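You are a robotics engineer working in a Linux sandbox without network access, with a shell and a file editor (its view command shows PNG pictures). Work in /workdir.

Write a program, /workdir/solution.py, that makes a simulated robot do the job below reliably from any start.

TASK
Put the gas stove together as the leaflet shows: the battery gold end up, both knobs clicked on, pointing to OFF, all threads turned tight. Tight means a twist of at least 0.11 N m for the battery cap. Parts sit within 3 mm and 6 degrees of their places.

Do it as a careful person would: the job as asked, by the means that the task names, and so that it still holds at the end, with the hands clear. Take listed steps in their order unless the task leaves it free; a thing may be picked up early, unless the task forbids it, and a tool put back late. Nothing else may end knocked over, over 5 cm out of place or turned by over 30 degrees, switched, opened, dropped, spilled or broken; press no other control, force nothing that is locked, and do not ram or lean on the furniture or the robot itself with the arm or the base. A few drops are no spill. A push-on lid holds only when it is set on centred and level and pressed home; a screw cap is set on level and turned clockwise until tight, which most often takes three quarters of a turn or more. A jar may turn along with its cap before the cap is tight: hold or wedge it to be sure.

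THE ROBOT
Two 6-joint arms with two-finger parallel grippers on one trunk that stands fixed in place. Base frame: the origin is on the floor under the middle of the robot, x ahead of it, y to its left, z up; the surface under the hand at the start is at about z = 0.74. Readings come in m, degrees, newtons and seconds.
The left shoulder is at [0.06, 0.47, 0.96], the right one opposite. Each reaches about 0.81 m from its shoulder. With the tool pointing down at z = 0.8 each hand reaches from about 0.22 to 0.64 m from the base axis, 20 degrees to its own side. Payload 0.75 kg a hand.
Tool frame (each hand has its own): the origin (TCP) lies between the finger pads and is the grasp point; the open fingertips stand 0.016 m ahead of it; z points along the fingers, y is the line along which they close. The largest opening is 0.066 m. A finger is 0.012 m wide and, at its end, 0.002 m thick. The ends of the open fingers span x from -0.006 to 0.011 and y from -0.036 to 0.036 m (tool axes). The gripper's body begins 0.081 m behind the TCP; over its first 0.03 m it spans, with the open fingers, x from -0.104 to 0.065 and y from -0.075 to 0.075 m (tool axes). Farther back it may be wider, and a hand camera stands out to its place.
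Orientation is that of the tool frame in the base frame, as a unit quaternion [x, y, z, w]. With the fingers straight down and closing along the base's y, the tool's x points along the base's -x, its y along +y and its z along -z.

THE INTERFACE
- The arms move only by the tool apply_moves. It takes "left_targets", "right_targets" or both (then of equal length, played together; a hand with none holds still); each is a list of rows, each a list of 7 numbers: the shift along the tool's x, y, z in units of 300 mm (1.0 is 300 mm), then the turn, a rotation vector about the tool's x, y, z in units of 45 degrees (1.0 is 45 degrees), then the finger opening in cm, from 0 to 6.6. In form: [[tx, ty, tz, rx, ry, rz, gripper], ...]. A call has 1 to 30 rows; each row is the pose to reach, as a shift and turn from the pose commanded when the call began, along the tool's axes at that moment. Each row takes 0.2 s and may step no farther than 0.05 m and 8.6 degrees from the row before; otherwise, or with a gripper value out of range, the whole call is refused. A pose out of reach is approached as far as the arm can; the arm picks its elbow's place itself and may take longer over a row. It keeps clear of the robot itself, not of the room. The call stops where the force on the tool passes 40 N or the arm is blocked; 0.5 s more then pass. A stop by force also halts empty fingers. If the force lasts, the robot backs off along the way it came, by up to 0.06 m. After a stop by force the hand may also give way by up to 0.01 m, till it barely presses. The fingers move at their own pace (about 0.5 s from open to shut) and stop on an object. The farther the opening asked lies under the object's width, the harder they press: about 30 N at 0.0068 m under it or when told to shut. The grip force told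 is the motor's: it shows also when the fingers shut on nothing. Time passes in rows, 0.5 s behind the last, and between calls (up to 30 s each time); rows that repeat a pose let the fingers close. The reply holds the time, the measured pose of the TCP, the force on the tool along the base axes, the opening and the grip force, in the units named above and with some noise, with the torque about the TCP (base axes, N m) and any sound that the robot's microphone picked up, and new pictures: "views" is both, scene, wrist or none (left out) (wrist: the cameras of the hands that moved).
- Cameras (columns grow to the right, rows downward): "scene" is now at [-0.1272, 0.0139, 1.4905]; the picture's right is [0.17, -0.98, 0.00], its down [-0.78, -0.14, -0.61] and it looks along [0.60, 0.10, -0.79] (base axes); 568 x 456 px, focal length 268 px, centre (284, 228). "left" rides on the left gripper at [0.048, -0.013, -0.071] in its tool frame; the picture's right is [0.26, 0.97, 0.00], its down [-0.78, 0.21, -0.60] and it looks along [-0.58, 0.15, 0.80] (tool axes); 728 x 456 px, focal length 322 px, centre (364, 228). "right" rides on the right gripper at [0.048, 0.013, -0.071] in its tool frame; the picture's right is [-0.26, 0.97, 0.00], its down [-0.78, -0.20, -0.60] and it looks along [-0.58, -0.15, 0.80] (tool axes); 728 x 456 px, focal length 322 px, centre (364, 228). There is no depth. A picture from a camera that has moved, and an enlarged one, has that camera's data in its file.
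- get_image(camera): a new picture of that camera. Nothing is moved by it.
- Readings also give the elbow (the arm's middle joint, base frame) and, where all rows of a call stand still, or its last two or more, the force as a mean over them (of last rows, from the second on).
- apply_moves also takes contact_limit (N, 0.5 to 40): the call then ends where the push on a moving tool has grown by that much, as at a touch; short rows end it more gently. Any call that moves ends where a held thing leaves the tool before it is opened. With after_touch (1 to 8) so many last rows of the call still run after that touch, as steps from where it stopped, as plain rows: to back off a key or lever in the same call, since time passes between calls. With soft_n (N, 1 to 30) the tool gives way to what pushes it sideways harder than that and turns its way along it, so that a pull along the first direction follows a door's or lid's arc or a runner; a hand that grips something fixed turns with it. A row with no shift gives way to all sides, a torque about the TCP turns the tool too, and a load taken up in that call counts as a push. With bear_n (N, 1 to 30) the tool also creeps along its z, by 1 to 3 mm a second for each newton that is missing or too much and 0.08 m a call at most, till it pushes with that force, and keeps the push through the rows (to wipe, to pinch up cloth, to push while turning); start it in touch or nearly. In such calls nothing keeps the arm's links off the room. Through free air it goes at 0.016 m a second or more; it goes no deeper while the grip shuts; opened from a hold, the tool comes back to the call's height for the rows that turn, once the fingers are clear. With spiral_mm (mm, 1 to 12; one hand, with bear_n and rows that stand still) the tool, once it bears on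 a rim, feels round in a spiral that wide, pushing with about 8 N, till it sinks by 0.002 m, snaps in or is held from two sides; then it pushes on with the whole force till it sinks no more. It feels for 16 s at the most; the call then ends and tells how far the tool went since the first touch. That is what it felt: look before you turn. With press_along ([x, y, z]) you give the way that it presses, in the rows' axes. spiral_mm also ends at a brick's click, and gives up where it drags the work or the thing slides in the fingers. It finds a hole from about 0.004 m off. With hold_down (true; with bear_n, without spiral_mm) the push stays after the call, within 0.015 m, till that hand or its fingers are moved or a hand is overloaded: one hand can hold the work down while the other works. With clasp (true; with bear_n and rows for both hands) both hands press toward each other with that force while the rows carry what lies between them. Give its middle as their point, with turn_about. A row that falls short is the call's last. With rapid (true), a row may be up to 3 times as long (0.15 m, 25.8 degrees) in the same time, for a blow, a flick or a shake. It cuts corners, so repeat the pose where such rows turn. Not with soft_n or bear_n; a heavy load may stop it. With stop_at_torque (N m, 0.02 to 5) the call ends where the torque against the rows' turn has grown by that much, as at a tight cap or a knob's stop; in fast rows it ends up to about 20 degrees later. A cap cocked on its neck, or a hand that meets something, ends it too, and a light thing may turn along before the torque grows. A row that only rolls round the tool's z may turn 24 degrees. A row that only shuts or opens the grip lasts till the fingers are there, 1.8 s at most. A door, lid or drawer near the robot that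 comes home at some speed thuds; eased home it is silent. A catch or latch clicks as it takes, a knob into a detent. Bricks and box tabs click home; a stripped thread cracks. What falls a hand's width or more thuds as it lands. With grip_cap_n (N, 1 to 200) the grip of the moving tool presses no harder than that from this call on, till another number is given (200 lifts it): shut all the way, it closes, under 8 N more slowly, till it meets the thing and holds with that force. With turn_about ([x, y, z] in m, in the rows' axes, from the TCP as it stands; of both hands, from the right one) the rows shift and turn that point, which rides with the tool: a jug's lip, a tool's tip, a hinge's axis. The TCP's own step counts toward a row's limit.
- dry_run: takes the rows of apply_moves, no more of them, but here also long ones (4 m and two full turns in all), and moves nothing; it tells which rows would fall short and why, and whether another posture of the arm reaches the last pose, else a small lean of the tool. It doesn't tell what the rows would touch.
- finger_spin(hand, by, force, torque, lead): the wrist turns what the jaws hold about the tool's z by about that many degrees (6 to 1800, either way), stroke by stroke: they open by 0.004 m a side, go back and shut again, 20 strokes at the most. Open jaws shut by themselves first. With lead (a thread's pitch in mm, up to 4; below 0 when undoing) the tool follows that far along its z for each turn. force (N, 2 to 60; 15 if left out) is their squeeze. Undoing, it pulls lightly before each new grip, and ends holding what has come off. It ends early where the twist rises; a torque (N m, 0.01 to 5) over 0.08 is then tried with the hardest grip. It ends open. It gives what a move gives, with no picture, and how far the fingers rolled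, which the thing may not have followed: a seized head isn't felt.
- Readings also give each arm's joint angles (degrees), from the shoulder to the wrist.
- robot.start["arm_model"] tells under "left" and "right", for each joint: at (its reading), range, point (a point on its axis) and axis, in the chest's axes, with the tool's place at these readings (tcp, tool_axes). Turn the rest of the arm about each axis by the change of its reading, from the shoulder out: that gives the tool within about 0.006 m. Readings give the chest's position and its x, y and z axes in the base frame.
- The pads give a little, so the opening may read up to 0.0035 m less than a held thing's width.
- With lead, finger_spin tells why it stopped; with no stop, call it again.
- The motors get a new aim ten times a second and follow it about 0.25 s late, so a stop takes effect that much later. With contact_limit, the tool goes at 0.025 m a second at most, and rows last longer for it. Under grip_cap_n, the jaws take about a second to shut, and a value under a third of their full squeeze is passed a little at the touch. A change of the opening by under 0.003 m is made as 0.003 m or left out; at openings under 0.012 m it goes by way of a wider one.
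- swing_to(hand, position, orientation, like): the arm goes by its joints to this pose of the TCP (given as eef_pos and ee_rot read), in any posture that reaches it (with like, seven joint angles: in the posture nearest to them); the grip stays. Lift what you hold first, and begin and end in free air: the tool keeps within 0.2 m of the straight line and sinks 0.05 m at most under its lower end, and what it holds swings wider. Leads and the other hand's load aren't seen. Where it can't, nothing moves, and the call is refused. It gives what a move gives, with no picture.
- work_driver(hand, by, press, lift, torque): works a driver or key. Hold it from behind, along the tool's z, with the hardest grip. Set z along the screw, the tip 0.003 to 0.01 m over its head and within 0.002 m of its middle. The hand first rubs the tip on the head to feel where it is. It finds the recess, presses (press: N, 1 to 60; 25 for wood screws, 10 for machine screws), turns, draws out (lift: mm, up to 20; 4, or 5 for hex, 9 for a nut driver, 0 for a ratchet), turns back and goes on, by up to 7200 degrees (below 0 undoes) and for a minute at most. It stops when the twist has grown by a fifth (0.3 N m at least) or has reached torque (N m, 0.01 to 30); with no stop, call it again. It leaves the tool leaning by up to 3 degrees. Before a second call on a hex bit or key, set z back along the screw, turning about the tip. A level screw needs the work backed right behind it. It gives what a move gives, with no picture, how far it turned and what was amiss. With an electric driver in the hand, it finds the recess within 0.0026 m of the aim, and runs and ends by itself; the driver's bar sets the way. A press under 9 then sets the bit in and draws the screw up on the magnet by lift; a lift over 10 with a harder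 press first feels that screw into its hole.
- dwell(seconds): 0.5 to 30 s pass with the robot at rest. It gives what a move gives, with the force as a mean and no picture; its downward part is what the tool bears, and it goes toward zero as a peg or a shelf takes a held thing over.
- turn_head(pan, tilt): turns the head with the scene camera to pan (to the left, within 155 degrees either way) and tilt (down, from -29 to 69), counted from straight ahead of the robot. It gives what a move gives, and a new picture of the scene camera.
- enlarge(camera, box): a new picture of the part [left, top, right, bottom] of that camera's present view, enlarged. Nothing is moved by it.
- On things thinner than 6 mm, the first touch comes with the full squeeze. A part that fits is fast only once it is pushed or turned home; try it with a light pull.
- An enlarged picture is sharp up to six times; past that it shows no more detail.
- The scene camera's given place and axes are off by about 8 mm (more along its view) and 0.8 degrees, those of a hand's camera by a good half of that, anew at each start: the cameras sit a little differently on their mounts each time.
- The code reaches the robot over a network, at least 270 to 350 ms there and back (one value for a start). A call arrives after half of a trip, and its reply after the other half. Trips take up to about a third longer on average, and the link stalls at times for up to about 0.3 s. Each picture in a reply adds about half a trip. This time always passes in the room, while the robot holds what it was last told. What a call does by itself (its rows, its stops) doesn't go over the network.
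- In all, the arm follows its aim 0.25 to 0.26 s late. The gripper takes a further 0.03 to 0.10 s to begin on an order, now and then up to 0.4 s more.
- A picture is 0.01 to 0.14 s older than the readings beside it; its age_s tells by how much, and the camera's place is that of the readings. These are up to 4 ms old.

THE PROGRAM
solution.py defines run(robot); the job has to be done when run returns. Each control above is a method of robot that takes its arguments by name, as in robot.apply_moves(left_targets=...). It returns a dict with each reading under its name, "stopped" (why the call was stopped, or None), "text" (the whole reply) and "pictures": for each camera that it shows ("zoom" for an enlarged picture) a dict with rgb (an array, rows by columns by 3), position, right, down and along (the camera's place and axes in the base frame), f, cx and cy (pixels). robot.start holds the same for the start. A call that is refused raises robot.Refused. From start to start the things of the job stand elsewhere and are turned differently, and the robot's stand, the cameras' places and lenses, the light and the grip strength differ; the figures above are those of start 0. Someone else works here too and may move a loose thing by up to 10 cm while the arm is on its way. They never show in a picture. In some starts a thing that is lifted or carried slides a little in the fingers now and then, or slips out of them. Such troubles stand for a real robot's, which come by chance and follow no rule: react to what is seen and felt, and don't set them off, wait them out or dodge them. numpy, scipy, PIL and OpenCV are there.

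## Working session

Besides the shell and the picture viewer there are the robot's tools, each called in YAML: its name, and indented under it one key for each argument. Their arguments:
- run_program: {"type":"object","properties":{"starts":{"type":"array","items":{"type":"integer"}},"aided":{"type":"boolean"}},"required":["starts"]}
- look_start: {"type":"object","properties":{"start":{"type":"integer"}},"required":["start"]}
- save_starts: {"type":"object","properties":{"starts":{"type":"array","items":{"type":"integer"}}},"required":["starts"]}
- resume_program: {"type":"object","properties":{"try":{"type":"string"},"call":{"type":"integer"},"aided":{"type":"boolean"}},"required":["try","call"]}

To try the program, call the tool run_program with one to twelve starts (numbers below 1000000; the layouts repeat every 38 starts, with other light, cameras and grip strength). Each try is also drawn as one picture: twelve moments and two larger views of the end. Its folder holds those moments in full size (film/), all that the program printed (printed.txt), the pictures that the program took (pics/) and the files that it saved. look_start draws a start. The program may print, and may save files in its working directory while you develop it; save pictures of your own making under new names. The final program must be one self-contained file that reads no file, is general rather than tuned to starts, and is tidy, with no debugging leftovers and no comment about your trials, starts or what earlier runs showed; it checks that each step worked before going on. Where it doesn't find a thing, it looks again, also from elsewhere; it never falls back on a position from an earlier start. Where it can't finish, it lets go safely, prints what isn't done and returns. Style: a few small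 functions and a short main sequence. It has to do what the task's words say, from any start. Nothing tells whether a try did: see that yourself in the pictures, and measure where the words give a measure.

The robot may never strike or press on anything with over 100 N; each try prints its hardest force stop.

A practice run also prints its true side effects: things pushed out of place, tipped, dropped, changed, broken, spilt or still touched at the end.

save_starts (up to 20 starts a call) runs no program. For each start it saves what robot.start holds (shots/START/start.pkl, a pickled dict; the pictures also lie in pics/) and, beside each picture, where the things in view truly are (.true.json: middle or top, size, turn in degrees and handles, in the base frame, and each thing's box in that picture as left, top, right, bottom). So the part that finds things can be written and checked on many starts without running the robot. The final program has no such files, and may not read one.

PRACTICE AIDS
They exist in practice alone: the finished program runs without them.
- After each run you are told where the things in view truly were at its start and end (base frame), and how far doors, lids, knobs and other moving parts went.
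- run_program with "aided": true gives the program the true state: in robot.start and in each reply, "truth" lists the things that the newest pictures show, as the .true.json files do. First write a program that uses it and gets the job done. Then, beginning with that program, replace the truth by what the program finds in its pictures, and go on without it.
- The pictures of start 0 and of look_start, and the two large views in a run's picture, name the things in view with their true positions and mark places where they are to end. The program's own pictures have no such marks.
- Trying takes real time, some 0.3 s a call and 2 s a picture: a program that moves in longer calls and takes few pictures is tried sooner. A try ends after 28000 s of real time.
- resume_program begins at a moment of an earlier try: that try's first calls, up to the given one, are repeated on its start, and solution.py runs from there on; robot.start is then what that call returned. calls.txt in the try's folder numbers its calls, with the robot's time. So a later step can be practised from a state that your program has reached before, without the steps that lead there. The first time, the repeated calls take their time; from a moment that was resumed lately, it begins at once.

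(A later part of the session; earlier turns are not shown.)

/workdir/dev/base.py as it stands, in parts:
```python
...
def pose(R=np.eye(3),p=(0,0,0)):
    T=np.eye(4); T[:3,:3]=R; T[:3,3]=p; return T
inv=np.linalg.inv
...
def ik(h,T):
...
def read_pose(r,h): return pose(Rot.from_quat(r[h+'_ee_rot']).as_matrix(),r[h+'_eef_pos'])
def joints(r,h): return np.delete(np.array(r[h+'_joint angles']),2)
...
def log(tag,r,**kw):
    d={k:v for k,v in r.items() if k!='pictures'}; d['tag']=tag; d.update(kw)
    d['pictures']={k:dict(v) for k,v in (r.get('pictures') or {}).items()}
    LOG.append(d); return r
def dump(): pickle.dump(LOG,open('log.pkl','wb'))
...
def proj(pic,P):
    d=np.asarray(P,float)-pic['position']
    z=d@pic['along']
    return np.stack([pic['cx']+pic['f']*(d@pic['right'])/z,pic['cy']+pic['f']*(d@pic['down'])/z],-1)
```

```bash
cd /workdir; python3 -c "
exec(open('dev/base.py').read())
np.set_printoptions(suppress=True,linewidth=200,precision=2)
L=pickle.load(open('runs/005_start10/log.pkl','rb'))
for d in L:
    if 'cmd' not in d: continue
    h=d['hand']; T=read_pose(d,h); C=d['cmd']
    if d['tag']=='pose': print(h[0],(T[:3,3]-C[:3,3])*1e3,Rot.from_matrix(T[:3,:3]@C[:3,:3].T).as_rotvec(degrees=True),'dq',ik(h,T)-ik(h,C),'q',joints(d,h).round(),d[h+'_wrist_force'])
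S=[d for d in L if d['tag']=='small']
for d in S[:72:2]:
    T=read_pose(d,'left'); C=d['cmd']; print(((C[:3,3]-[.4,0,.9])*1e3),((T[:3,3]-[.4,0,.9])*1e3),ik('left',T)-ik('left',C),d['left_wrist_force'])
print(S[3]['text'])
"
```

```text
l [-1.9  3.2 -7.2] [ 1.07  1.26 -0.26] dq [-0.19  0.45  0.8   0.07  0.41 -0.45] q [43.  8. 84.  0. 90. 30.] [-4.3, 4.3, -2.6]
l [-1.4  5.3 -7.9] [0.99 1.2  0.69] dq [-0.42  0.39  0.95  0.15  0.21  0.25] q [45. 20. 80.  0. 82.  0.] [-5.5, 4.8, -0.5]
l [-4.7  4.  -8.3] [ 1.07  1.42 -0.11] dq [-0.04  0.41  0.95  0.22  0.41 -0.2 ] q [44. 32. 71.  0. 78. -0.] [-4.9, 4.8, -0.2]
l [ -1.4   0.4 -13.6] [1.34 1.42 0.12] dq [ 0.21  1.94 -0.36 -0.43  0.3   0.56] q [ 35.  20.  97.   6.  56. -35.] [5.5, -3.2, -1.4]
l [-3.1  4.8 -9.9] [ 0.93  1.17 -0.15] dq [-0.2   0.44  1.17  0.09 -0.11 -0.37] q [42. 38. 65.  0. 78. 30.] [-6.4, 6.4, -1.4]
l [ -4.5   1.2 -20.8] [1.75 1.74 0.33] dq [ 0.34  1.97  0.11 -0.51  0.38  0.88] q [40. 36. 72. -0. 54.  1.] [6.6, -6.2, 0.1]
l [ -4.1   6.  -14.4] [1.19 1.88 0.28] dq [-0.24  0.43  1.15  0.4   0.63 -0.1 ] q [40. 38. 71.  0. 34. -0.] [-5.4, 5.1, 0.0]
l [ -3.5   3.8 -28.6] [ 2.52  1.7  -0.5 ] dq [ 0.02  1.92  1.28  0.11 -0.28 -0.5 ] q [ 54.  37.  65. -14.  54.  29.] [-0.3, 0.9, -3.1]
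l [  1.5   1.5 -14.3] [1.54 1.01 0.65] dq [-0.22  2.04 -0.4  -0.09  0.21  0.45] q [54. 25. 84. -0. 72.  0.] [5.2, -5.4, -0.9]
l [ 0.4 -0.9 -6.5] [0.68 0.86 0.09] dq [ 0.27  1.1   0.06 -0.25 -0.14  0.4 ] q [ 27.  -8. 112.   9.  73. -68.] [3.7, -3.1, -1.0]
l [ -3.6   1.9 -10.4] [0.42 1.21 0.15] dq [-0.08  0.23  1.64  0.05 -0.59  0.07] q [ 21.  23.  71.   0.  87. -70.] [-7.9, 2.2, -1.6]
l [ -6.    5.2 -11.4] [ 1.18  1.5  -0.07] dq [-0.05  0.41  1.34 -0.03  0.16 -0.11] q [37. 38. 71. -0. 63. -0.] [-6.7, 5.1, 0.6]
l [ -3.    5.1 -12.4] [ 1.37  0.74 -0.28] dq [-0.01  0.43  1.4  -0.14 -0.29 -0.26] q [54. 40. 64. -0. 63. -0.] [-4.8, 7.8, -0.7]
r [-3.1 -3.4 -8.9] [-0.69  0.96 -0.21] dq [-0.13 -0.07  1.8   0.15 -0.56  0.08] q [43.  7. 85.  0. 89. 30.] [-3.5, -3.7, -1.6]
r [-2.4 -4.4 -9.5] [-0.86  0.88 -0.59] dq [-0.19  0.21  1.53  0.02 -0.5   0.4 ] q [45. 20. 80.  0. 81.  0.] [-1.9, -1.4, -0.2]
r [-9.5 -2.9 -9.3] [-1.15  1.02  0.22] dq [ 0.57 -0.26  2.29 -0.11 -0.49  0.38] q [45. 32. 73.  0. 77.  0.] [-5.4, -5.9, -1.1]
r [ -4.7  -1.  -14.2] [-1.31  1.58 -0.11] dq [ 0.34  1.54  0.4  -0.29  0.05  0.59] q [ 35.  20.  98.   6.  56. -35.] [5.5, 4.1, -0.7]
r [-0.9 -6.3 -9.4] [-0.94  1.29  0.04] dq [-0.51  0.63  0.72  0.15  0.23 -0.58] q [41. 38. 65.  0. 78. 30.] [-5.6, -5.6, -0.8]
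r [ -5.2  -0.2 -22. ] [-1.56  2.05  0.06] dq [0.3  2.14 0.02 0.06 0.41 0.24] q [40. 37. 72.  0. 54.  0.] [6.1, 5.5, -1.2]
r [ -3.   -5.6 -14. ] [-1.34  1.44 -0.16] dq [-0.19  0.53  0.99 -0.08  0.44 -0.02] q [40. 38. 70. -0. 34. -0.] [-5.6, -5.1, 0.4]
r [ -4.5  -3.9 -27.6] [-2.47  1.86  0.16] dq [ 0.1   1.81  1.26  0.1   0.01 -0.09] q [ 54.  37.  65. -14.  54.  29.] [-0.6, -0.1, -3.6]
r [  0.2  -2.2 -13.3] [-1.34  1.12 -0.14] dq [-0.23  1.66  0.01  0.11  0.07 -0.13] q [54. 25. 85.  0. 72. -0.] [3.3, 6.5, -0.5]
r [ 0.1  0.8 -5.2] [-0.69  0.84  0.16] dq [ 0.28  0.99 -0.09 -0.27  0.12  0.21] q [ 27.  -8. 112.   9.  73. -68.] [3.6, 1.9, 0.8]
r [ -3.1  -0.1 -10.6] [-0.5   1.45  0.01] dq [ 0.1   0.67  0.99  0.06 -0.12  0.09] q [ 21.  24.  70.   0.  88. -70.] [-4.9, -1.8, -0.8]
r [ -4.6  -4.8 -11.2] [-1.11  1.65  0.08] dq [-0.16  0.72  0.72  0.15  0.54 -0.29] q [37. 38. 70.  0. 64. -0.] [-6.1, -4.4, 1.1]
r [ -5.6  -3.4 -11.5] [-1.41  0.86  0.13] dq [ 0.31  0.43  1.21 -0.19  0.01  0.23] q [54. 39. 64. -0. 63.  0.] [-5.7, -6.3, -1.1]
[1.5 0.  0. ] [ -2.5   4.1 -12.4] [ 0.14  0.48  1.31 -0.19 -0.25 -0.1 ] [-5.1, 7.4, 0.3]
[4.5 0.  0. ] [ -0.8   4.2 -12.8] [ 0.27  0.41  1.48 -0.3  -0.19  0.23] [-5.3, 7.5, 0.0]
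[7.5 0.  0. ] [  2.8   3.6 -11.8] [ 0.3   0.57  0.98 -0.45  0.19  0.4 ] [-6.1, 8.0, -1.4]
[7.5 0.  0. ] [  3.8   2.9 -11.8] [ 0.24  0.73  0.72 -0.37  0.14  0.32] [-4.0, 5.5, -0.6]
[4.5 0.  0. ] [  4.2   2.5 -11.9] [-0.03  1.1   0.11 -0.3   0.13  0.02] [2.0, -3.5, 1.2]
[1.5 0.  0. ] [  1.5   4.4 -17.6] [-0.2   1.56  0.29 -0.2   0.11 -0.12] [4.3, -5.4, -0.1]
[-1.5  0.   0. ] [ -1.4   4.5 -20.5] [-0.22  1.92  0.18 -0.17  0.12 -0.25] [4.9, -5.3, -0.6]
[-4.5  0.   0. ] [ -3.5   4.7 -22.4] [-0.35  2.26 -0.09 -0.    0.25 -0.44] [6.0, -8.3, -0.7]
[-7.5  0.   0. ] [ -7.4   4.9 -22.6] [-0.33  2.08  0.29  0.12 -0.01 -0.46] [7.1, -7.7, -1.4]
[-7.5  0.   0. ] [ -9.    4.  -22.5] [-0.13  2.03  0.36  0.07 -0.03 -0.24] [4.4, -5.1, -0.7]
[-4.5  0.   0. ] [ -9.2   4.1 -22.1] [ 0.13  1.64  0.97  0.05 -0.14  0.02] [0.3, -0.9, -2.0]
[-1.5  0.   0. ] [ -6.9   4.1 -18.9] [ 0.22  1.27  1.02 -0.05  0.07  0.24] [-3.1, 4.2, -1.5]
[0.  1.5 0. ] [ -4.9   4.1 -16.9] [ 0.27  1.31  0.59 -0.08  0.2   0.31] [0.1, -0.3, 0.4]
[0.  4.5 0. ] [ -4.2   4.4 -17.9] [ 0.38  1.78 -0.01 -0.12  0.08  0.43] [4.4, -6.7, 0.6]
[0.  7.5 0. ] [ -3.7   9.3 -22.8] [ 0.2   2.24  0.06 -0.02  0.18  0.21] [6.0, -8.4, -0.9]
[0.  7.5 0. ] [ -3.3  10.5 -22.9] [ 0.11  2.01  0.5  -0.06 -0.15  0.13] [4.2, -6.1, -1.1]
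[0.  4.5 0. ] [ -4.   11.1 -22.5] [-0.09  1.49  1.3   0.06 -0.07 -0.1 ] [-1.3, 2.1, -1.7]
[0.  1.5 0. ] [ -1.7   8.  -15.9] [-0.24  0.89  1.18 -0.01 -0.06 -0.23] [-4.0, 5.8, -1.1]
[ 0.  -1.5  0. ] [ -1.2   5.  -11.6] [-0.34  0.36  1.36  0.2  -0.18 -0.46] [-5.1, 7.8, -0.6]
[ 0.  -4.5  0. ] [ -0.6   1.4 -12.1] [-0.37  0.65  0.91  0.26  0.09 -0.45] [-5.5, 7.6, -0.2]
[ 0.  -7.5  0. ] [ -1.3  -1.  -12.1] [-0.33  0.34  1.49  0.2  -0.29 -0.44] [-5.4, 8.2, -0.8]
[ 0.  -7.5  0. ] [ -1.5  -3.2 -12.4] [-0.18  0.75  0.8   0.16 -0.01 -0.27] [-2.1, 4.0, 0.3]
[ 0.  -4.5  0. ] [ -1.5  -3.2 -13. ] [ 0.05  1.42 -0.31 -0.02  0.49  0.07] [3.4, -5.2, 0.1]
[ 0.  -1.5  0. ] [ -3.6   0.3 -19.4] [0.18 1.85 0.08 0.01 0.29 0.19] [5.6, -7.8, -0.5]
[ 0.  -0.   1.5] [ -4.3   1.5 -21.6] [ 0.26  2.2   0.12 -0.01  0.14  0.28] [4.6, -7.0, -2.1]
[ 0.  -0.   4.5] [ -4.8   2.9 -20.3] [ 0.26  2.18  0.46 -0.13  0.15  0.36] [1.6, -2.6, -2.4]
[ 0.  -0.   7.5] [ -4.7   3.3 -18. ] [ 0.22  2.13  0.69 -0.12 -0.03  0.33] [3.3, -4.4, -1.7]
[ 0.  -0.   7.5] [ -5.    3.8 -16.8] [ 0.22  1.92  0.83 -0.12  0.04  0.32] [2.8, -5.4, -1.8]
[ 0.  -0.   4.5] [ -4.3   3.  -16. ] [ 0.19  1.67  0.6  -0.05  0.09  0.22] [2.0, -3.8, -1.2]
[ 0.  -0.   1.5] [ -3.5   2.  -15.6] [ 0.18  1.61  0.08 -0.06  0.42  0.21] [2.0, -3.9, -0.1]
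[ 0.  -0.  -1.5] [ -2.7   1.4 -16.3] [0.13 1.42 0.04 0.01 0.24 0.14] [3.1, -5.3, 1.0]
[ 0.  -0.  -4.5] [ -2.9   1.7 -18.5] [ 0.09  1.26  0.18  0.14  0.19 -0.  ] [1.5, -3.2, 1.1]
[ 0.  -0.  -7.5] [ -3.1   2.4 -19.8] [ 0.12  0.99  0.36 -0.04  0.24  0.09] [0.8, -2.2, -0.1]
[ 0.  -0.  -7.5] [ -2.9   2.2 -20.7] [ 0.14  1.03  0.47 -0.1  -0.02  0.13] [2.1, -2.0, 0.6]
[ 0.  -0.  -4.5] [ -3.5   3.1 -21.2] [ 0.11  1.24  0.72 -0.04 -0.11  0.14] [-0.2, -0.3, -0.3]
[ 0.  -0.  -1.5] [ -4.2   4.2 -21.1] [ 0.09  1.35  1.04  0.03 -0.18  0.08] [-2.8, 3.4, -0.9]
t: 42.7
left_eef_pos: [0.4012, 0.004, 0.8872]
left_ee_rot: [0.452, 0.884, -0.051, 0.104]
left_wrist_force: [-6.3, 7.1, -1.3]
left_wrist_torque: [-0.03, -0.02, 0.05]
left_width: 0.066
left_grip_force: 0.1
left_joint angles: [53.9, 40.3, 0.0, 62.9, -0.2, 63.5, -0.3]
left_elbow: [0.201, 0.2769, 1.1498]
right_eef_pos: [0.3012, -0.4693, 1.1454]
right_ee_rot: [0.0, 1.0, 0.0, -0.009]
right_wrist_force: [1.0, 0.6, 0.3]
right_wrist_torque: [0.06, -0.01, 0.02]
right_width: 0.066
right_grip_force: 0.2
right_joint angles: [0.1, -19.4, 0.0, 93.4, 0.0, 107.0, 0.1]
right_elbow: [0.0159, -0.47, 1.2631]
left joints allow a turn about the tool's z of: [170.0, -170.0]
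chest position: [0.0001, 0.0, 0.9601]
chest axes: [[1.0, 0.0, 0.0], [0.0, 1.0, 0.0], [0.0, 0.0, 1.0]]
head pan, tilt: [1.5, 54.3]
```

```bash
cd /workdir; ls runs/005_start10/pics | grep png | tr '\n' ' '; python3 -c "
exec(open('dev/base.py').read())
L=pickle.load(open('runs/005_start10/log.pkl','rb'))
P=[d for d in L if d['tag']=='pose']
ims=[P[i]['pictures'][P[i]['hand']]['rgb'][...,::-1] for i in [0,2,3,5,6,11]]
cv2.imwrite('pics/a.png',np.vstack([np.hstack(ims[:2]),np.hstack(ims[2:4]),np.hstack(ims[4:])]))
np.set_printoptions(suppress=True,linewidth=200,precision=2)
S=[d for d in L if d['tag']=='small']
q0=ik('left',S[0]['cmd'])
for d in S[:48]: print((ik('left',d['cmd'])-q0)[[0,1,2,4]],(ik('left',read_pose(d,'left'))-q0)[[0,1,2,4]])
"
```

```text
000_left.png 000_right.png 000_scene.png 003_zoom.png 004_zoom.png 006_zoom.png 007_left.png 008_left.png 010_left.png 011_left.png 012_left.png 014_left.png 015_left.png 016_left.png 018_left.png 019_left.png 021_left.png 022_left.png 024_left.png 113_right.png 114_right.png 115_right.png 117_right.png 118_right.png 119_right.png 121_right.png 122_right.png 123_right.png 124_right.png 126_right.png 127_right.png 128_right.png [0. 0. 0. 0.] [ 0.14  0.48  1.31 -0.25]
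[-0.13  0.21 -0.37  0.17] [0.16 0.74 0.8  0.16]
[-0.26  0.42 -0.75  0.34] [0.01 0.82 0.73 0.14]
[-0.39  0.63 -1.13  0.51] [-0.15  1.13  0.18  0.39]
[-0.52  0.84 -1.52  0.68] [-0.22  1.41 -0.54  0.87]
[-0.65  1.06 -1.91  0.86] [-0.26  1.65 -0.98  1.07]
[-0.52  0.84 -1.52  0.68] [-0.28  1.57 -0.8   0.82]
[-0.39  0.63 -1.13  0.51] [-0.27  1.58 -0.84  0.74]
[-0.26  0.42 -0.75  0.34] [-0.29  1.51 -0.64  0.46]
[-0.13  0.21 -0.37  0.17] [-0.29  1.57 -0.23  0.4 ]
[0. 0. 0. 0.] [-0.2   1.56  0.29  0.11]
[ 0.13 -0.21  0.37 -0.17] [-0.06  1.5   0.44  0.02]
[ 0.26 -0.41  0.74 -0.33] [ 0.04  1.51  0.92 -0.21]
[ 0.4  -0.61  1.1  -0.49] [ 0.08  1.51  1.14 -0.23]
[ 0.53 -0.81  1.46 -0.65] [ 0.18  1.45  1.37 -0.4 ]
[ 0.66 -1.01  1.82 -0.81] [ 0.38  1.15  2.02 -0.75]
[ 0.8  -1.21  2.17 -0.96] [ 0.47  0.88  2.46 -0.97]
[ 0.93 -1.4   2.52 -1.12] [ 0.67  0.83  2.54 -1.  ]
[ 0.8  -1.21  2.17 -0.96] [ 0.67  0.83  2.53 -0.99]
[ 0.66 -1.01  1.82 -0.81] [ 0.68  0.82  2.51 -0.96]
[ 0.53 -0.81  1.46 -0.65] [ 0.66  0.83  2.43 -0.79]
[ 0.4  -0.61  1.1  -0.49] [ 0.63  0.82  2.39 -0.74]
[ 0.26 -0.41  0.74 -0.33] [ 0.48  0.86  1.76 -0.26]
[ 0.13 -0.21  0.37 -0.17] [ 0.36  0.87  1.63 -0.13]
[ 0.04 -0.49  0.88 -0.39] [ 0.3   0.83  1.47 -0.19]
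[-0.06 -0.77  1.38 -0.61] [ 0.23  0.78  1.6  -0.53]
[-0.16 -1.04  1.88 -0.83] [ 0.23  0.74  1.87 -0.75]
[-0.25 -1.32  2.37 -1.05] [ 0.02  0.83  2.28 -0.74]
[-0.35 -1.59  2.86 -1.26] [-0.15  0.65  2.91 -1.09]
[-0.45 -1.86  3.34 -1.48] [-0.23  0.5   3.2  -1.33]
[-0.35 -1.59  2.86 -1.26] [-0.24  0.42  3.36 -1.41]
[-0.25 -1.32  2.37 -1.05] [-0.22  0.44  3.26 -1.08]
[-0.16 -1.04  1.88 -0.83] [-0.24  0.45  3.18 -0.9 ]
[-0.06 -0.77  1.38 -0.61] [-0.23  0.48  2.44 -0.55]
[ 0.04 -0.49  0.88 -0.39] [-0.2   0.41  2.05 -0.45]
[ 0.13 -0.21  0.37 -0.17] [-0.19  0.45  1.62 -0.16]
[ 0.23  0.08 -0.14  0.06] [-0.12  0.44  1.22 -0.12]
[ 0.32  0.37 -0.66  0.29] [0.   0.9  0.43 0.32]
[ 0.42  0.66 -1.18  0.53] [ 0.04  1.3  -0.27  0.62]
[ 0.51  0.95 -1.71  0.77] [ 0.16  1.49 -0.59  0.64]
[ 0.6   1.24 -2.25  1.01] [ 0.27  1.58 -0.76  0.71]
[ 0.7   1.54 -2.79  1.25] [ 0.41  1.95 -1.38  0.96]
[ 0.6   1.24 -2.25  1.01] [ 0.43  1.99 -1.45  1.  ]
[ 0.51  0.95 -1.71  0.77] [ 0.45  1.97 -1.39  0.86]
[ 0.42  0.66 -1.18  0.53] [ 0.47  2.07 -1.49  1.02]
[ 0.32  0.37 -0.66  0.29] [ 0.45  2.   -0.87  0.72]
[ 0.23  0.08 -0.14  0.06] [ 0.41  1.93 -0.07  0.35]
[ 0.13 -0.21  0.37 -0.17] [0.45 1.95 0.33 0.09]
```

View /workdir/pics/a.png

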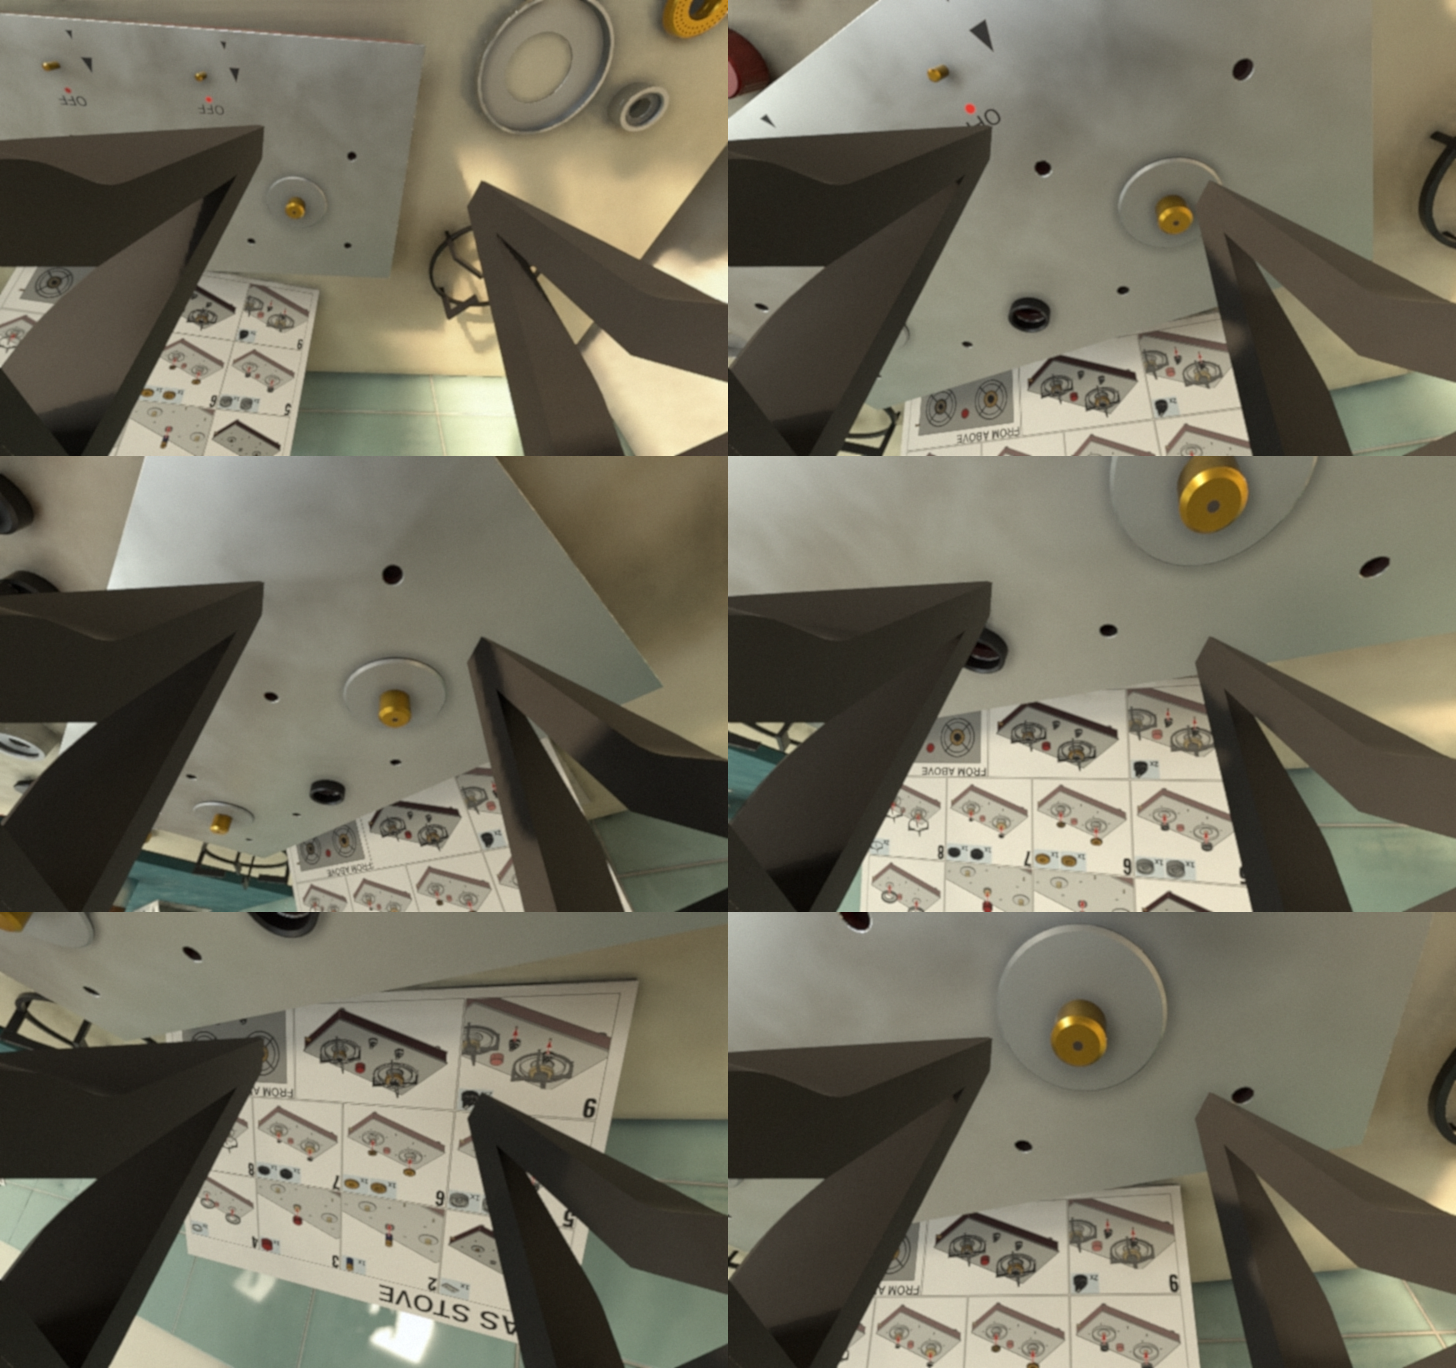

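```bash
cd /workdir; cat > dev/util.py <<'EOF'
exec(open('/workdir/dev/base.py').read())
import glob, json, os, sys
np.set_printoptions(suppress=True,linewidth=200,precision=2)
def load(p): return pickle.load(open(glob.glob(p)[-1]+'/log.pkl','rb'))
def rectify(pic,c,z,half=(.16,.28),res=.0005):
    X,Y=np.meshgrid(np.arange(half[0],-half[0],-res),np.arange(half[1],-half[1],-res),indexing='ij')
    uv=proj(pic,np.stack([X+c[0],Y+c[1],0*X+z],-1)).astype(np.float32)
    return cv2.remap(pic['rgb'],uv[...,0]-.5,uv[...,1]-.5,cv2.INTER_CUBIC)
def mosaic(ims,cols,path='/workdir/pics/a.png',scale=1,rgb=True):
    h=max(i.shape[0] for i in ims); w=max(i.shape[1] for i in ims)
    rows=-(-len(ims)//cols); o=np.zeros((rows*h,cols*w,3),np.uint8)
    for k,i in enumerate(ims):
        if i.ndim==2: i=np.dstack([i]*3)
        o[k//cols*h:k//cols*h+i.shape[0],k%cols*w:k%cols*w+i.shape[1]]=i[...,::-1] if rgb else i
    if scale!=1: o=cv2.resize(o,None,fx=scale,fy=scale,interpolation=cv2.INTER_AREA if scale<1 else cv2.INTER_CUBIC)
    cv2.imwrite(path,o)
EOF
python3 -c "
exec(open('dev/util.py').read())
L=load('runs/005_start10')
Z=[d['pictures']['zoom'] for d in L if d['tag']=='zoom']
a=rectify(Z[0],[.465,0],.81)
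mosaic([np.hstack([Z[1]['rgb'],Z[2]['rgb']]),a],1,scale=1.3)
"
```

```text
(no output)
```

View /workdir/pics/a.png

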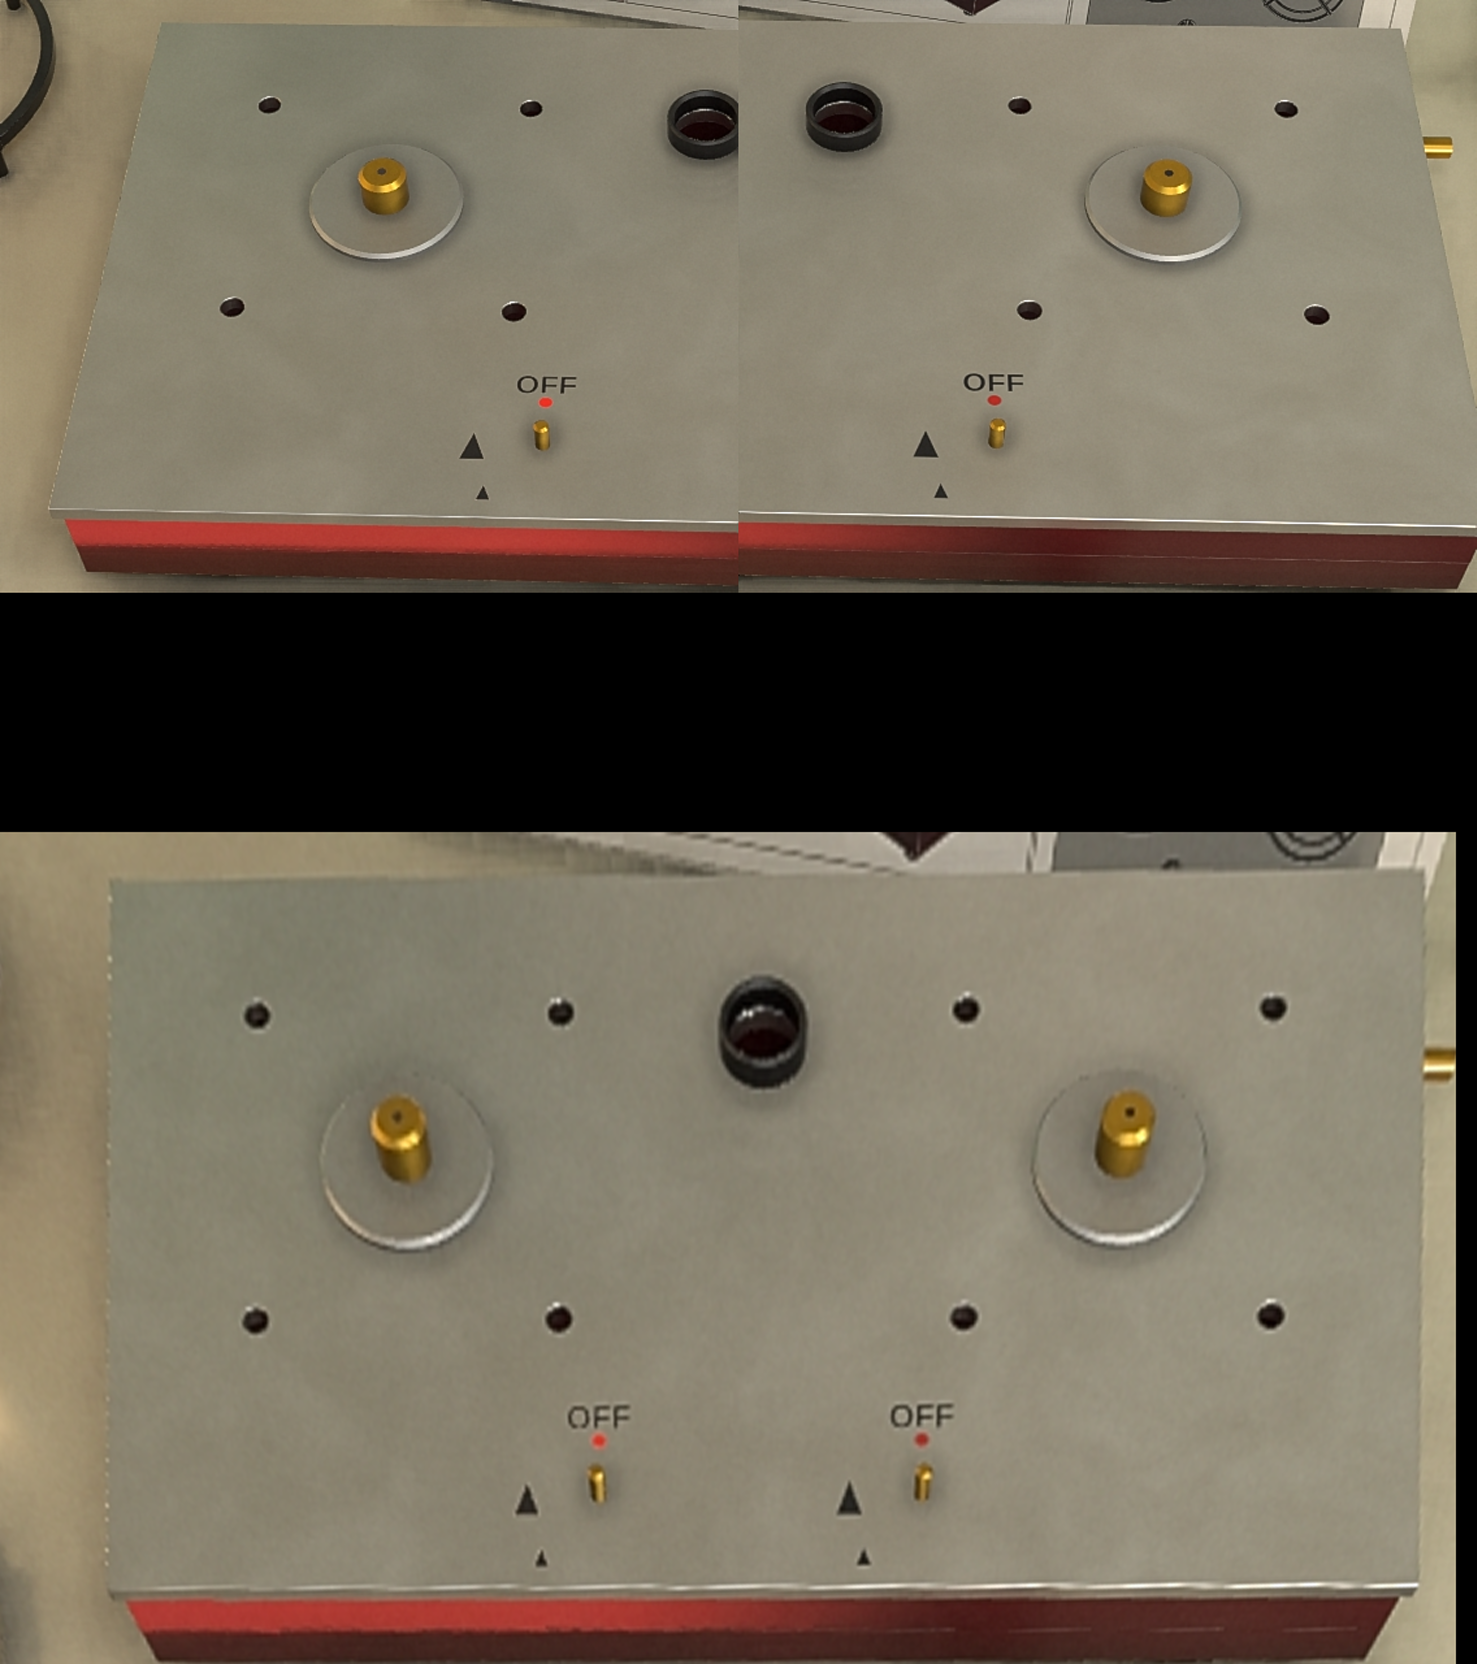

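```bash
cd /workdir; cat > dev/eng.py <<'EOF'
from scipy.optimize import least_squares
def cam_pose(pic): return pose(np.stack([pic['right'],pic['down'],pic['along']],1),pic['position'])
def ortho(T):
    T=T.copy(); T[:3,:3]=Rot.from_matrix(T[:3,:3]).as_matrix(); return T
def twist(x): return pose(Rot.from_rotvec(x[3:6]).as_matrix(),x[:3])
def untwist(T): return np.r_[T[:3,3],Rot.from_matrix(T[:3,:3]).as_rotvec()]
def apply(T,P): return np.asarray(P,float)@T[:3,:3].T+T[:3,3]
def pix(pic,C,P):
    d=(np.asarray(P,float)-C[:3,3])@C[:3,:3]
    return d[...,:2]/np.maximum(d[...,2:],1e-3)*pic['f']+[pic['cx'],pic['cy']]
def onplane(pic,C,uv,z):
    uv=np.asarray(uv,float)
    d=np.concatenate([(uv-[pic['cx'],pic['cy']])/pic['f'],np.ones(uv.shape[:-1]+(1,))],-1)@C[:3,:3].T
    return C[:3,3]+d*(z-C[2,3])/d[...,2:]
def circle(c,r,n=24,a0=0,a1=360):
    a=np.radians(a0+(a1-a0)*(np.arange(n)+.5)/n); u=np.stack([np.cos(a),np.sin(a),0*a],1)
    return np.hstack([np.asarray(c)+r*u,np.stack([-u[:,1],u[:,0],0*a],1)])
def line(a,b,n):
    a,b=np.array(a,float),np.array(b,float); t=(np.arange(n)[:,None]+.5)/n
    return np.hstack([a+(b-a)*t,np.tile((b-a)/np.linalg.norm(b-a),(n,1))])
def soft(pic):
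    if 'soft' not in pic: pic['soft']=cv2.GaussianBlur(np.sqrt(pic['rgb'].astype(np.float32)+4),(0,0),.8)
    return pic['soft']
def find_edges(pic,C,E,w,pol=None):
    uv=pix(pic,C,E[:,:3]); t=pix(pic,C,E[:,:3]+1e-4*E[:,3:6])-uv; t/=np.linalg.norm(t,axis=1)[:,None]+1e-12
    n=np.stack([-t[:,1],t[:,0]],1)
    s=np.arange(-w-1,w+1.01,.5)
    prof=0
    for k in (-1,0,1):
        g=(uv[:,None]+k*t[:,None]+s[None,:,None]*n[:,None]-.5).astype(np.float32)
        prof=prof+cv2.remap(soft(pic),g[...,0],g[...,1],cv2.INTER_LINEAR,borderMode=cv2.BORDER_REPLICATE)/3
    d=prof[:,2:]-prof[:,:-2]; m=np.linalg.norm(d,axis=2)/1.73
    if pol is not None: m=m*(d.sum(2)*pol[:,None]>=0)
    s=s[1:-1]
    peak=(m[:,1:-1]>=m[:,2:])&(m[:,1:-1]>m[:,:-2])
    sc=m[:,1:-1]*peak*np.exp(-.5*(s[1:-1]/(.6*w))**2)
    k=sc.argmax(1)+1; i=np.arange(len(E))
    a,b,c=m[i,k-1],m[i,k],m[i,k+1]
    off=s[k]+.25*(a-c)/np.minimum(a-2*b+c,-1e-6)
    H,W=pic['rgb'].shape[:2]
    ok=(sc.max(1)>0)&(uv[:,0]>3)&(uv[:,0]<W-3)&(uv[:,1]>3)&(uv[:,1]<H-3)
    return uv+np.clip(off,-w,w)[:,None]*n,n,b*ok
def draw(pic,C,E,im=None,col=(0,255,0),scale=1):
    im=cv2.resize(pic['rgb'],None,fx=scale,fy=scale,interpolation=cv2.INTER_CUBIC) if im is None else im
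    for u,v in pix(pic,C,E[:,:3])*scale:
        if 0<=u<im.shape[1] and 0<=v<im.shape[0]: im[int(v),int(u)]=col; 
        if 0<=u<im.shape[1]-1 and 0<=v<im.shape[0]-1 and scale<2: im[int(v):int(v)+2,int(u):int(u)+2]=col
    return im
def dark_spots(pic,C,z,r=.0048):
    g=soft(pic).mean(2)**2
    bg=cv2.morphologyEx(g,cv2.MORPH_CLOSE,np.ones((45,45),np.uint8))
    n,lab,st,ce=cv2.connectedComponentsWithStats((g<.5*bg).astype(np.uint8))
    out=[]
    for k in range(1,n):
        if st[k,4]<8 or st[k,4]>3000: continue
        ys,xs=np.nonzero(lab[st[k,1]:st[k,1]+st[k,3],st[k,0]:st[k,0]+st[k,2]]==k)
        P=onplane(pic,C,np.stack([xs+st[k,0]+.5,ys+st[k,1]+.5],1),z)[:,:2]
        ev=2*np.sqrt(np.maximum(np.linalg.eigvalsh(np.cov(P.T)),0))
        if .6*r<ev[0] and ev[1]<1.5*r and ev[1]<1.5*ev[0]: out.append(ce[k]+.5)
    return np.array(out).reshape(-1,2)
EOF
cat > dev/a1.py <<'EOF'
exec(open('/workdir/dev/util.py').read()); exec(open('/workdir/dev/eng.py').read())
Z=.814
HOLES=np.array([[.025+i*.058,s*.135+j*.058,0] for s in(1,-1) for i in(1,-1) for j in(1,-1)])
def init(pic,C,c):
    uv=dark_spots(pic,C,Z); H=HOLES+c
    P=onplane(pic,C,uv,Z)
    if len(P)==0: return C,0
    D=np.linalg.norm(P[:,None]-H,axis=2); best=None
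    cands=[H[j]-P[i] for i,j in zip(*np.nonzero(D<.06))]
    if not cands: return C,0
    sh=max(cands,key=lambda s:np.exp(-(np.linalg.norm(P[:,None]+s-H,axis=2).min(0)/.015)**2).sum()-np.linalg.norm(s)*5)
    D=np.linalg.norm(P[:,None]+sh-H,axis=2); j=np.nonzero(D.min(0)<.03)[0]; i=D.argmin(0)[j]
    f=lambda x:np.r_[(pix(pic,C@twist(x),H[j])-uv[i]).ravel(),x/([.008]*3+[.06]*3)]
    s=least_squares(f,np.zeros(6),loss='soft_l1')
    return C@twist(s.x),len(j)
if __name__=='__main__':
  out=[]
  for run,c in [('runs/005_start10',[.465,0,Z]),('runs/005_start16',[.515,0,Z])]:
    L=load(run)
    for d in L:
        for k,pic in d['pictures'].items():
            C0=ortho(cam_pose(pic)); C,n=init(pic,C0,np.array(c))
            e=untwist(inv(C0)@C)
            print(run[-2:],k,n,(C[:3,3]-C0[:3,3])*1e3,np.degrees(C0[:3,:3]@e[3:]))
            out.append((pic,C,n,c,d))
  pickle.dump(out,open('dev/a1.pkl','wb'))
EOF
python3 dev/a1.py
```

```text
10 zoom 8 [ 2.71  0.21 -0.79] [0.76 0.23 0.35]
10 zoom 4 [ 2.95 -0.42 -0.95] [0.79 0.23 0.37]
10 zoom 4 [ 3.64 -0.64 -1.37] [0.79 0.25 0.38]
10 left 3 [-0.25 -2.34  2.04] [-1.37 -0.81  1.94]
10 left 3 [-0.2  -2.55  3.89] [-1.86 -0.32  2.07]
10 left 5 [-1.27 -6.79  4.72] [-0.87 -0.57  2.37]
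10 left 3 [-3.   -5.54  4.36] [-1.36 -0.7   2.63]
10 left 4 [ 1.63 -5.48  5.46] [-0.83 -0.34  2.35]
10 left 2 [-2.95 -1.08  5.51] [-2.38 -0.95  1.37]
10 left 1 [ 1.12 -1.62  3.17] [-2.62 -1.44  0.34]
10 left 3 [-1.5  -5.28  6.64] [-1.79  0.07  1.99]
10 left 3 [-2.71 -6.59  4.03] [-1.01 -0.6   2.31]
10 left 2 [-3.61  0.52  4.04] [-2.04 -0.5   2.33]
10 left 3 [-1.57 -4.01  4.35] [-1.05 -0.54  2.02]
10 left 2 [-0.51 -0.47  3.38] [-2.39 -1.09  1.23]
10 left 3 [-3.04 -6.    5.74] [-1.33 -0.2   2.37]
10 right 2 [-4.96  1.67  4.64] [ 1.82 -2.11  0.68]
10 right 2 [-0.25  0.96  3.87] [ 1.74 -1.13  0.73]
10 right 4 [-6.51  0.29  1.57] [ 1.89 -2.56  0.91]
10 right 3 [-3.1  -0.84  1.94] [ 1.19 -2.92  0.92]
10 right 3 [-8.78 -0.03  2.02] [ 2.19 -2.56  1.03]
10 right 2 [-2.67  2.58  5.99] [ 1.2  -1.16  0.69]
10 right 1 [-0.53  2.11  2.71] [ 2.44 -0.42  0.83]
10 right 4 [-11.26   2.93   1.82] [ 2.27 -2.85  1.74]
10 right 3 [-6.61  0.6   1.42] [ 2.36 -2.29  1.07]
10 right 1 [1.78 0.59 1.19] [ 1.2  -1.95 -0.85]
10 right 3 [ 0.05 -0.54  3.61] [ 0.19 -2.88  0.82]
10 right 3 [-5.11 -2.02  2.18] [ 1.9  -2.34  1.47]
10 right 3 [-6.58  1.84  2.19] [ 2.18 -2.3   1.  ]
16 zoom 8 [ 0.79  2.39 -0.01] [-0.42  0.01 -0.01]
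16 zoom 4 [ 0.8   3.49 -0.51] [-0.42  0.01 -0.1 ]
16 zoom 4 [ 0.01  4.07 -0.83] [-0.47 -0.06 -0.11]
16 left 2 [ 1.57 -2.36 -0.99] [-1.57 -0.23  0.93]
16 left 5 [-1.46 -6.19 -0.65] [-1.34 -0.07  1.21]
16 left 4 [-1.85 -6.75 -0.68] [-1.21 -0.1   1.28]
16 left 4 [-2.97 -7.74  0.2 ] [-1.1  -0.21  1.52]
16 left 3 [ 1.15 -5.25 -0.33] [-1.27 -0.19  1.17]
16 left 4 [ 0.3  -7.65  1.44] [-1.43 -0.03  1.28]
16 left 2 [ 2.19 -5.07 -0.31] [-2.47 -0.73  0.36]
16 left 5 [ 1.12 -7.47  2.83] [-1.73  0.2   1.  ]
16 left 4 [-1.67 -7.31  0.18] [-1.34  0.41  1.29]
16 left 3 [-3.76 -4.05  0.55] [-1.24 -0.02  1.09]
16 left 5 [-4.66 -3.56 -1.25] [-0.99 -0.27  1.13]
16 left 2 [ 0.36 -4.56 -1.33] [-2.13 -0.2   1.03]
16 left 6 [-2.19 -8.    0.9 ] [-1.51  0.2   1.24]
16 right 3 [-1.55  0.48  2.17] [-2.38 -1.9   1.86]
16 right 4 [-2.67  0.89  6.52] [-2.71 -1.54  2.36]
16 right 4 [-3.87  2.37  7.45] [-2.9  -1.44  2.34]
16 right 2 [-0.69 -2.59  2.15] [-1.74 -1.17  3.85]
16 right 3 [-4.44  3.67  4.  ] [-2.89 -1.89  2.64]
16 right 3 [-6.06  3.01  5.29] [-3.23 -1.3   2.67]
16 right 1 [-0.29  1.32 -0.05] [0.5  0.13 0.55]
16 right 5 [-6.46  3.65  2.78] [-3.04 -2.44  1.96]
16 right 3 [-3.57  0.58  6.17] [-2.64 -2.1   2.79]
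16 right 2 [-4.14 -4.46  3.9 ] [-2.71 -1.04  2.41]
16 right 4 [-2.03 -0.31  9.26] [-2.92  0.08  1.68]
16 right 2 [-2.78 -2.82  4.28] [-0.81 -0.58  3.08]
16 right 3 [-3.82  0.73  5.82] [-2.84 -1.48  2.38]
```

```bash
cd /workdir; cat > dev/a2.py <<'EOF'
exec(open('/workdir/dev/util.py').read()); exec(open('/workdir/dev/eng.py').read())
D=[o for o in pickle.load(open('dev/a1.pkl','rb')) if o[2]>=3]
names='a bx by rh rb hb rn hn wx rw hw dx sy px py sx hs'.split()
p0=np.array([.058,.025,.135,.0045,.0325,.0005,.008,.020,.07,.016,.012,-.074,.062,.135,.25,-.095,.012])
def model(p):
    a,bx,by,rh,rb,hb,rn,hn,wx,rw,hw,dx,sy,px,py,sx,hs=p
    E=[]
    for s in (1,-1):
        for i in(1,-1):
            for j in(1,-1): E.append(circle([bx+i*a,s*by+j*a,0],rh,16))
        E.append(circle([bx,s*by,hn],.0017,12))
        E.append(circle([dx,s*sy,0],.0026,10))
        E.append(line([px,s*py,0],[-px,s*py,0],30))
    E.append(line([px,py,0],[px,-py,0],50))
    return np.vstack(E)
masks={}
for k in ('left','right'):
  for c in (.465,.515):
    ims=[o[0]['rgb'].mean(2) for o in pickle.load(open('dev/a1.pkl','rb')) if k in o[4]['pictures'] and o[3][0]==c]
    masks[k,c]=cv2.dilate((np.percentile(ims,80,axis=0)<100).astype(np.uint8),np.ones((13,13)))
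X=[untwist(np.eye(4)) for _ in D]; p=p0.copy()
Cs=[pose(p=-np.array(o[3]))@o[1] for o in D]
for w in (6,4,3,2,2):
    obs=[]
    for o,C in zip(D,Cs):
        E=model(p); uv,n,st=find_edges(o[0],C,E,w)
        k=list(o[4]['pictures'])[0]
        if k!='zoom':
            q=np.clip(uv.astype(int),0,[727,455]); st=st*(masks[k,o[3][0]][q[:,1],q[:,0]]==0)
        obs.append((uv,n,np.clip(st,0,1)*(st>.15)))
    def f(x):
        E=model(x[:len(p0)]); r=[]
        for i,(o,C,(uv,n,wt)) in enumerate(zip(D,Cs,obs)):
            xi=x[len(p0)+6*i:len(p0)+6*i+6]
            r.append((((pix(o[0],C@twist(xi),E[:,:3])-uv)*n).sum(1)*wt)[wt>0]); r.append(xi*3)
        r.append((x[:len(p0)]-p0)*10); r.append([(x[14]-.25)*1e5])
        return np.concatenate(r)
    s=least_squares(f,np.r_[p,np.zeros(6*len(D))],loss='cauchy',f_scale=.5,max_nfev=8,x_scale=.01)
    p=s.x[:len(p0)]; Cs=[C@twist(s.x[len(p0)+6*i:len(p0)+6*i+6]) for i,C in enumerate(Cs)]
    print(w,np.median(abs(s.fun)),dict(zip(names,(p*1e3).round(2).tolist())))
pickle.dump([(o[0],pose(p=np.array(o[3]))@C,o[2],o[3],o[4]) for o,C in zip(D,Cs)],open('dev/a2.pkl','wb'))
mosaic([draw(D[i][0],Cs[i],model(p)) for i in (1,3,5,14)],2)
EOF
time python3 dev/a2.py
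```

```text
6 0.21917647988772282 {'a': 58.02, 'bx': 25.53, 'by': 134.95, 'rh': 4.34, 'rb': 32.5, 'hb': 0.5, 'rn': 8.0, 'hn': 20.1, 'wx': 70.0, 'rw': 16.0, 'hw': 12.0, 'dx': -73.67, 'sy': 62.26, 'px': 135.71, 'py': 250.0, 'sx': -95.0, 'hs': 12.0}
4 0.17845662225642547 {'a': 58.01, 'bx': 25.59, 'by': 134.99, 'rh': 4.33, 'rb': 32.5, 'hb': 0.5, 'rn': 8.0, 'hn': 20.6, 'wx': 70.0, 'rw': 16.0, 'hw': 12.0, 'dx': -73.64, 'sy': 62.57, 'px': 135.74, 'py': 250.0, 'sx': -95.0, 'hs': 12.0}
3 0.16248876999778125 {'a': 58.01, 'bx': 31.47, 'by': 135.0, 'rh': 4.33, 'rb': 32.5, 'hb': 0.5, 'rn': 8.0, 'hn': 20.64, 'wx': 70.0, 'rw': 16.0, 'hw': 12.0, 'dx': -67.85, 'sy': 63.23, 'px': 141.64, 'py': 250.0, 'sx': -95.0, 'hs': 12.0}
2 0.15824091314532718 {'a': 58.01, 'bx': 19.65, 'by': 135.0, 'rh': 4.33, 'rb': 32.5, 'hb': 0.5, 'rn': 8.0, 'hn': 20.6, 'wx': 70.0, 'rw': 16.0, 'hw': 12.0, 'dx': -79.79, 'sy': 63.48, 'px': 129.84, 'py': 250.0, 'sx': -95.0, 'hs': 12.0}
2 0.15607086468132866 {'a': 58.01, 'bx': 32.6, 'by': 135.01, 'rh': 4.32, 'rb': 32.5, 'hb': 0.5, 'rn': 8.0, 'hn': 20.6, 'wx': 70.0, 'rw': 16.0, 'hw': 12.0, 'dx': -66.97, 'sy': 63.59, 'px': 142.78, 'py': 250.0, 'sx': -95.0, 'hs': 12.0}
real	0m26.042s
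user	0m34.647s
sys	0m0.684s
```

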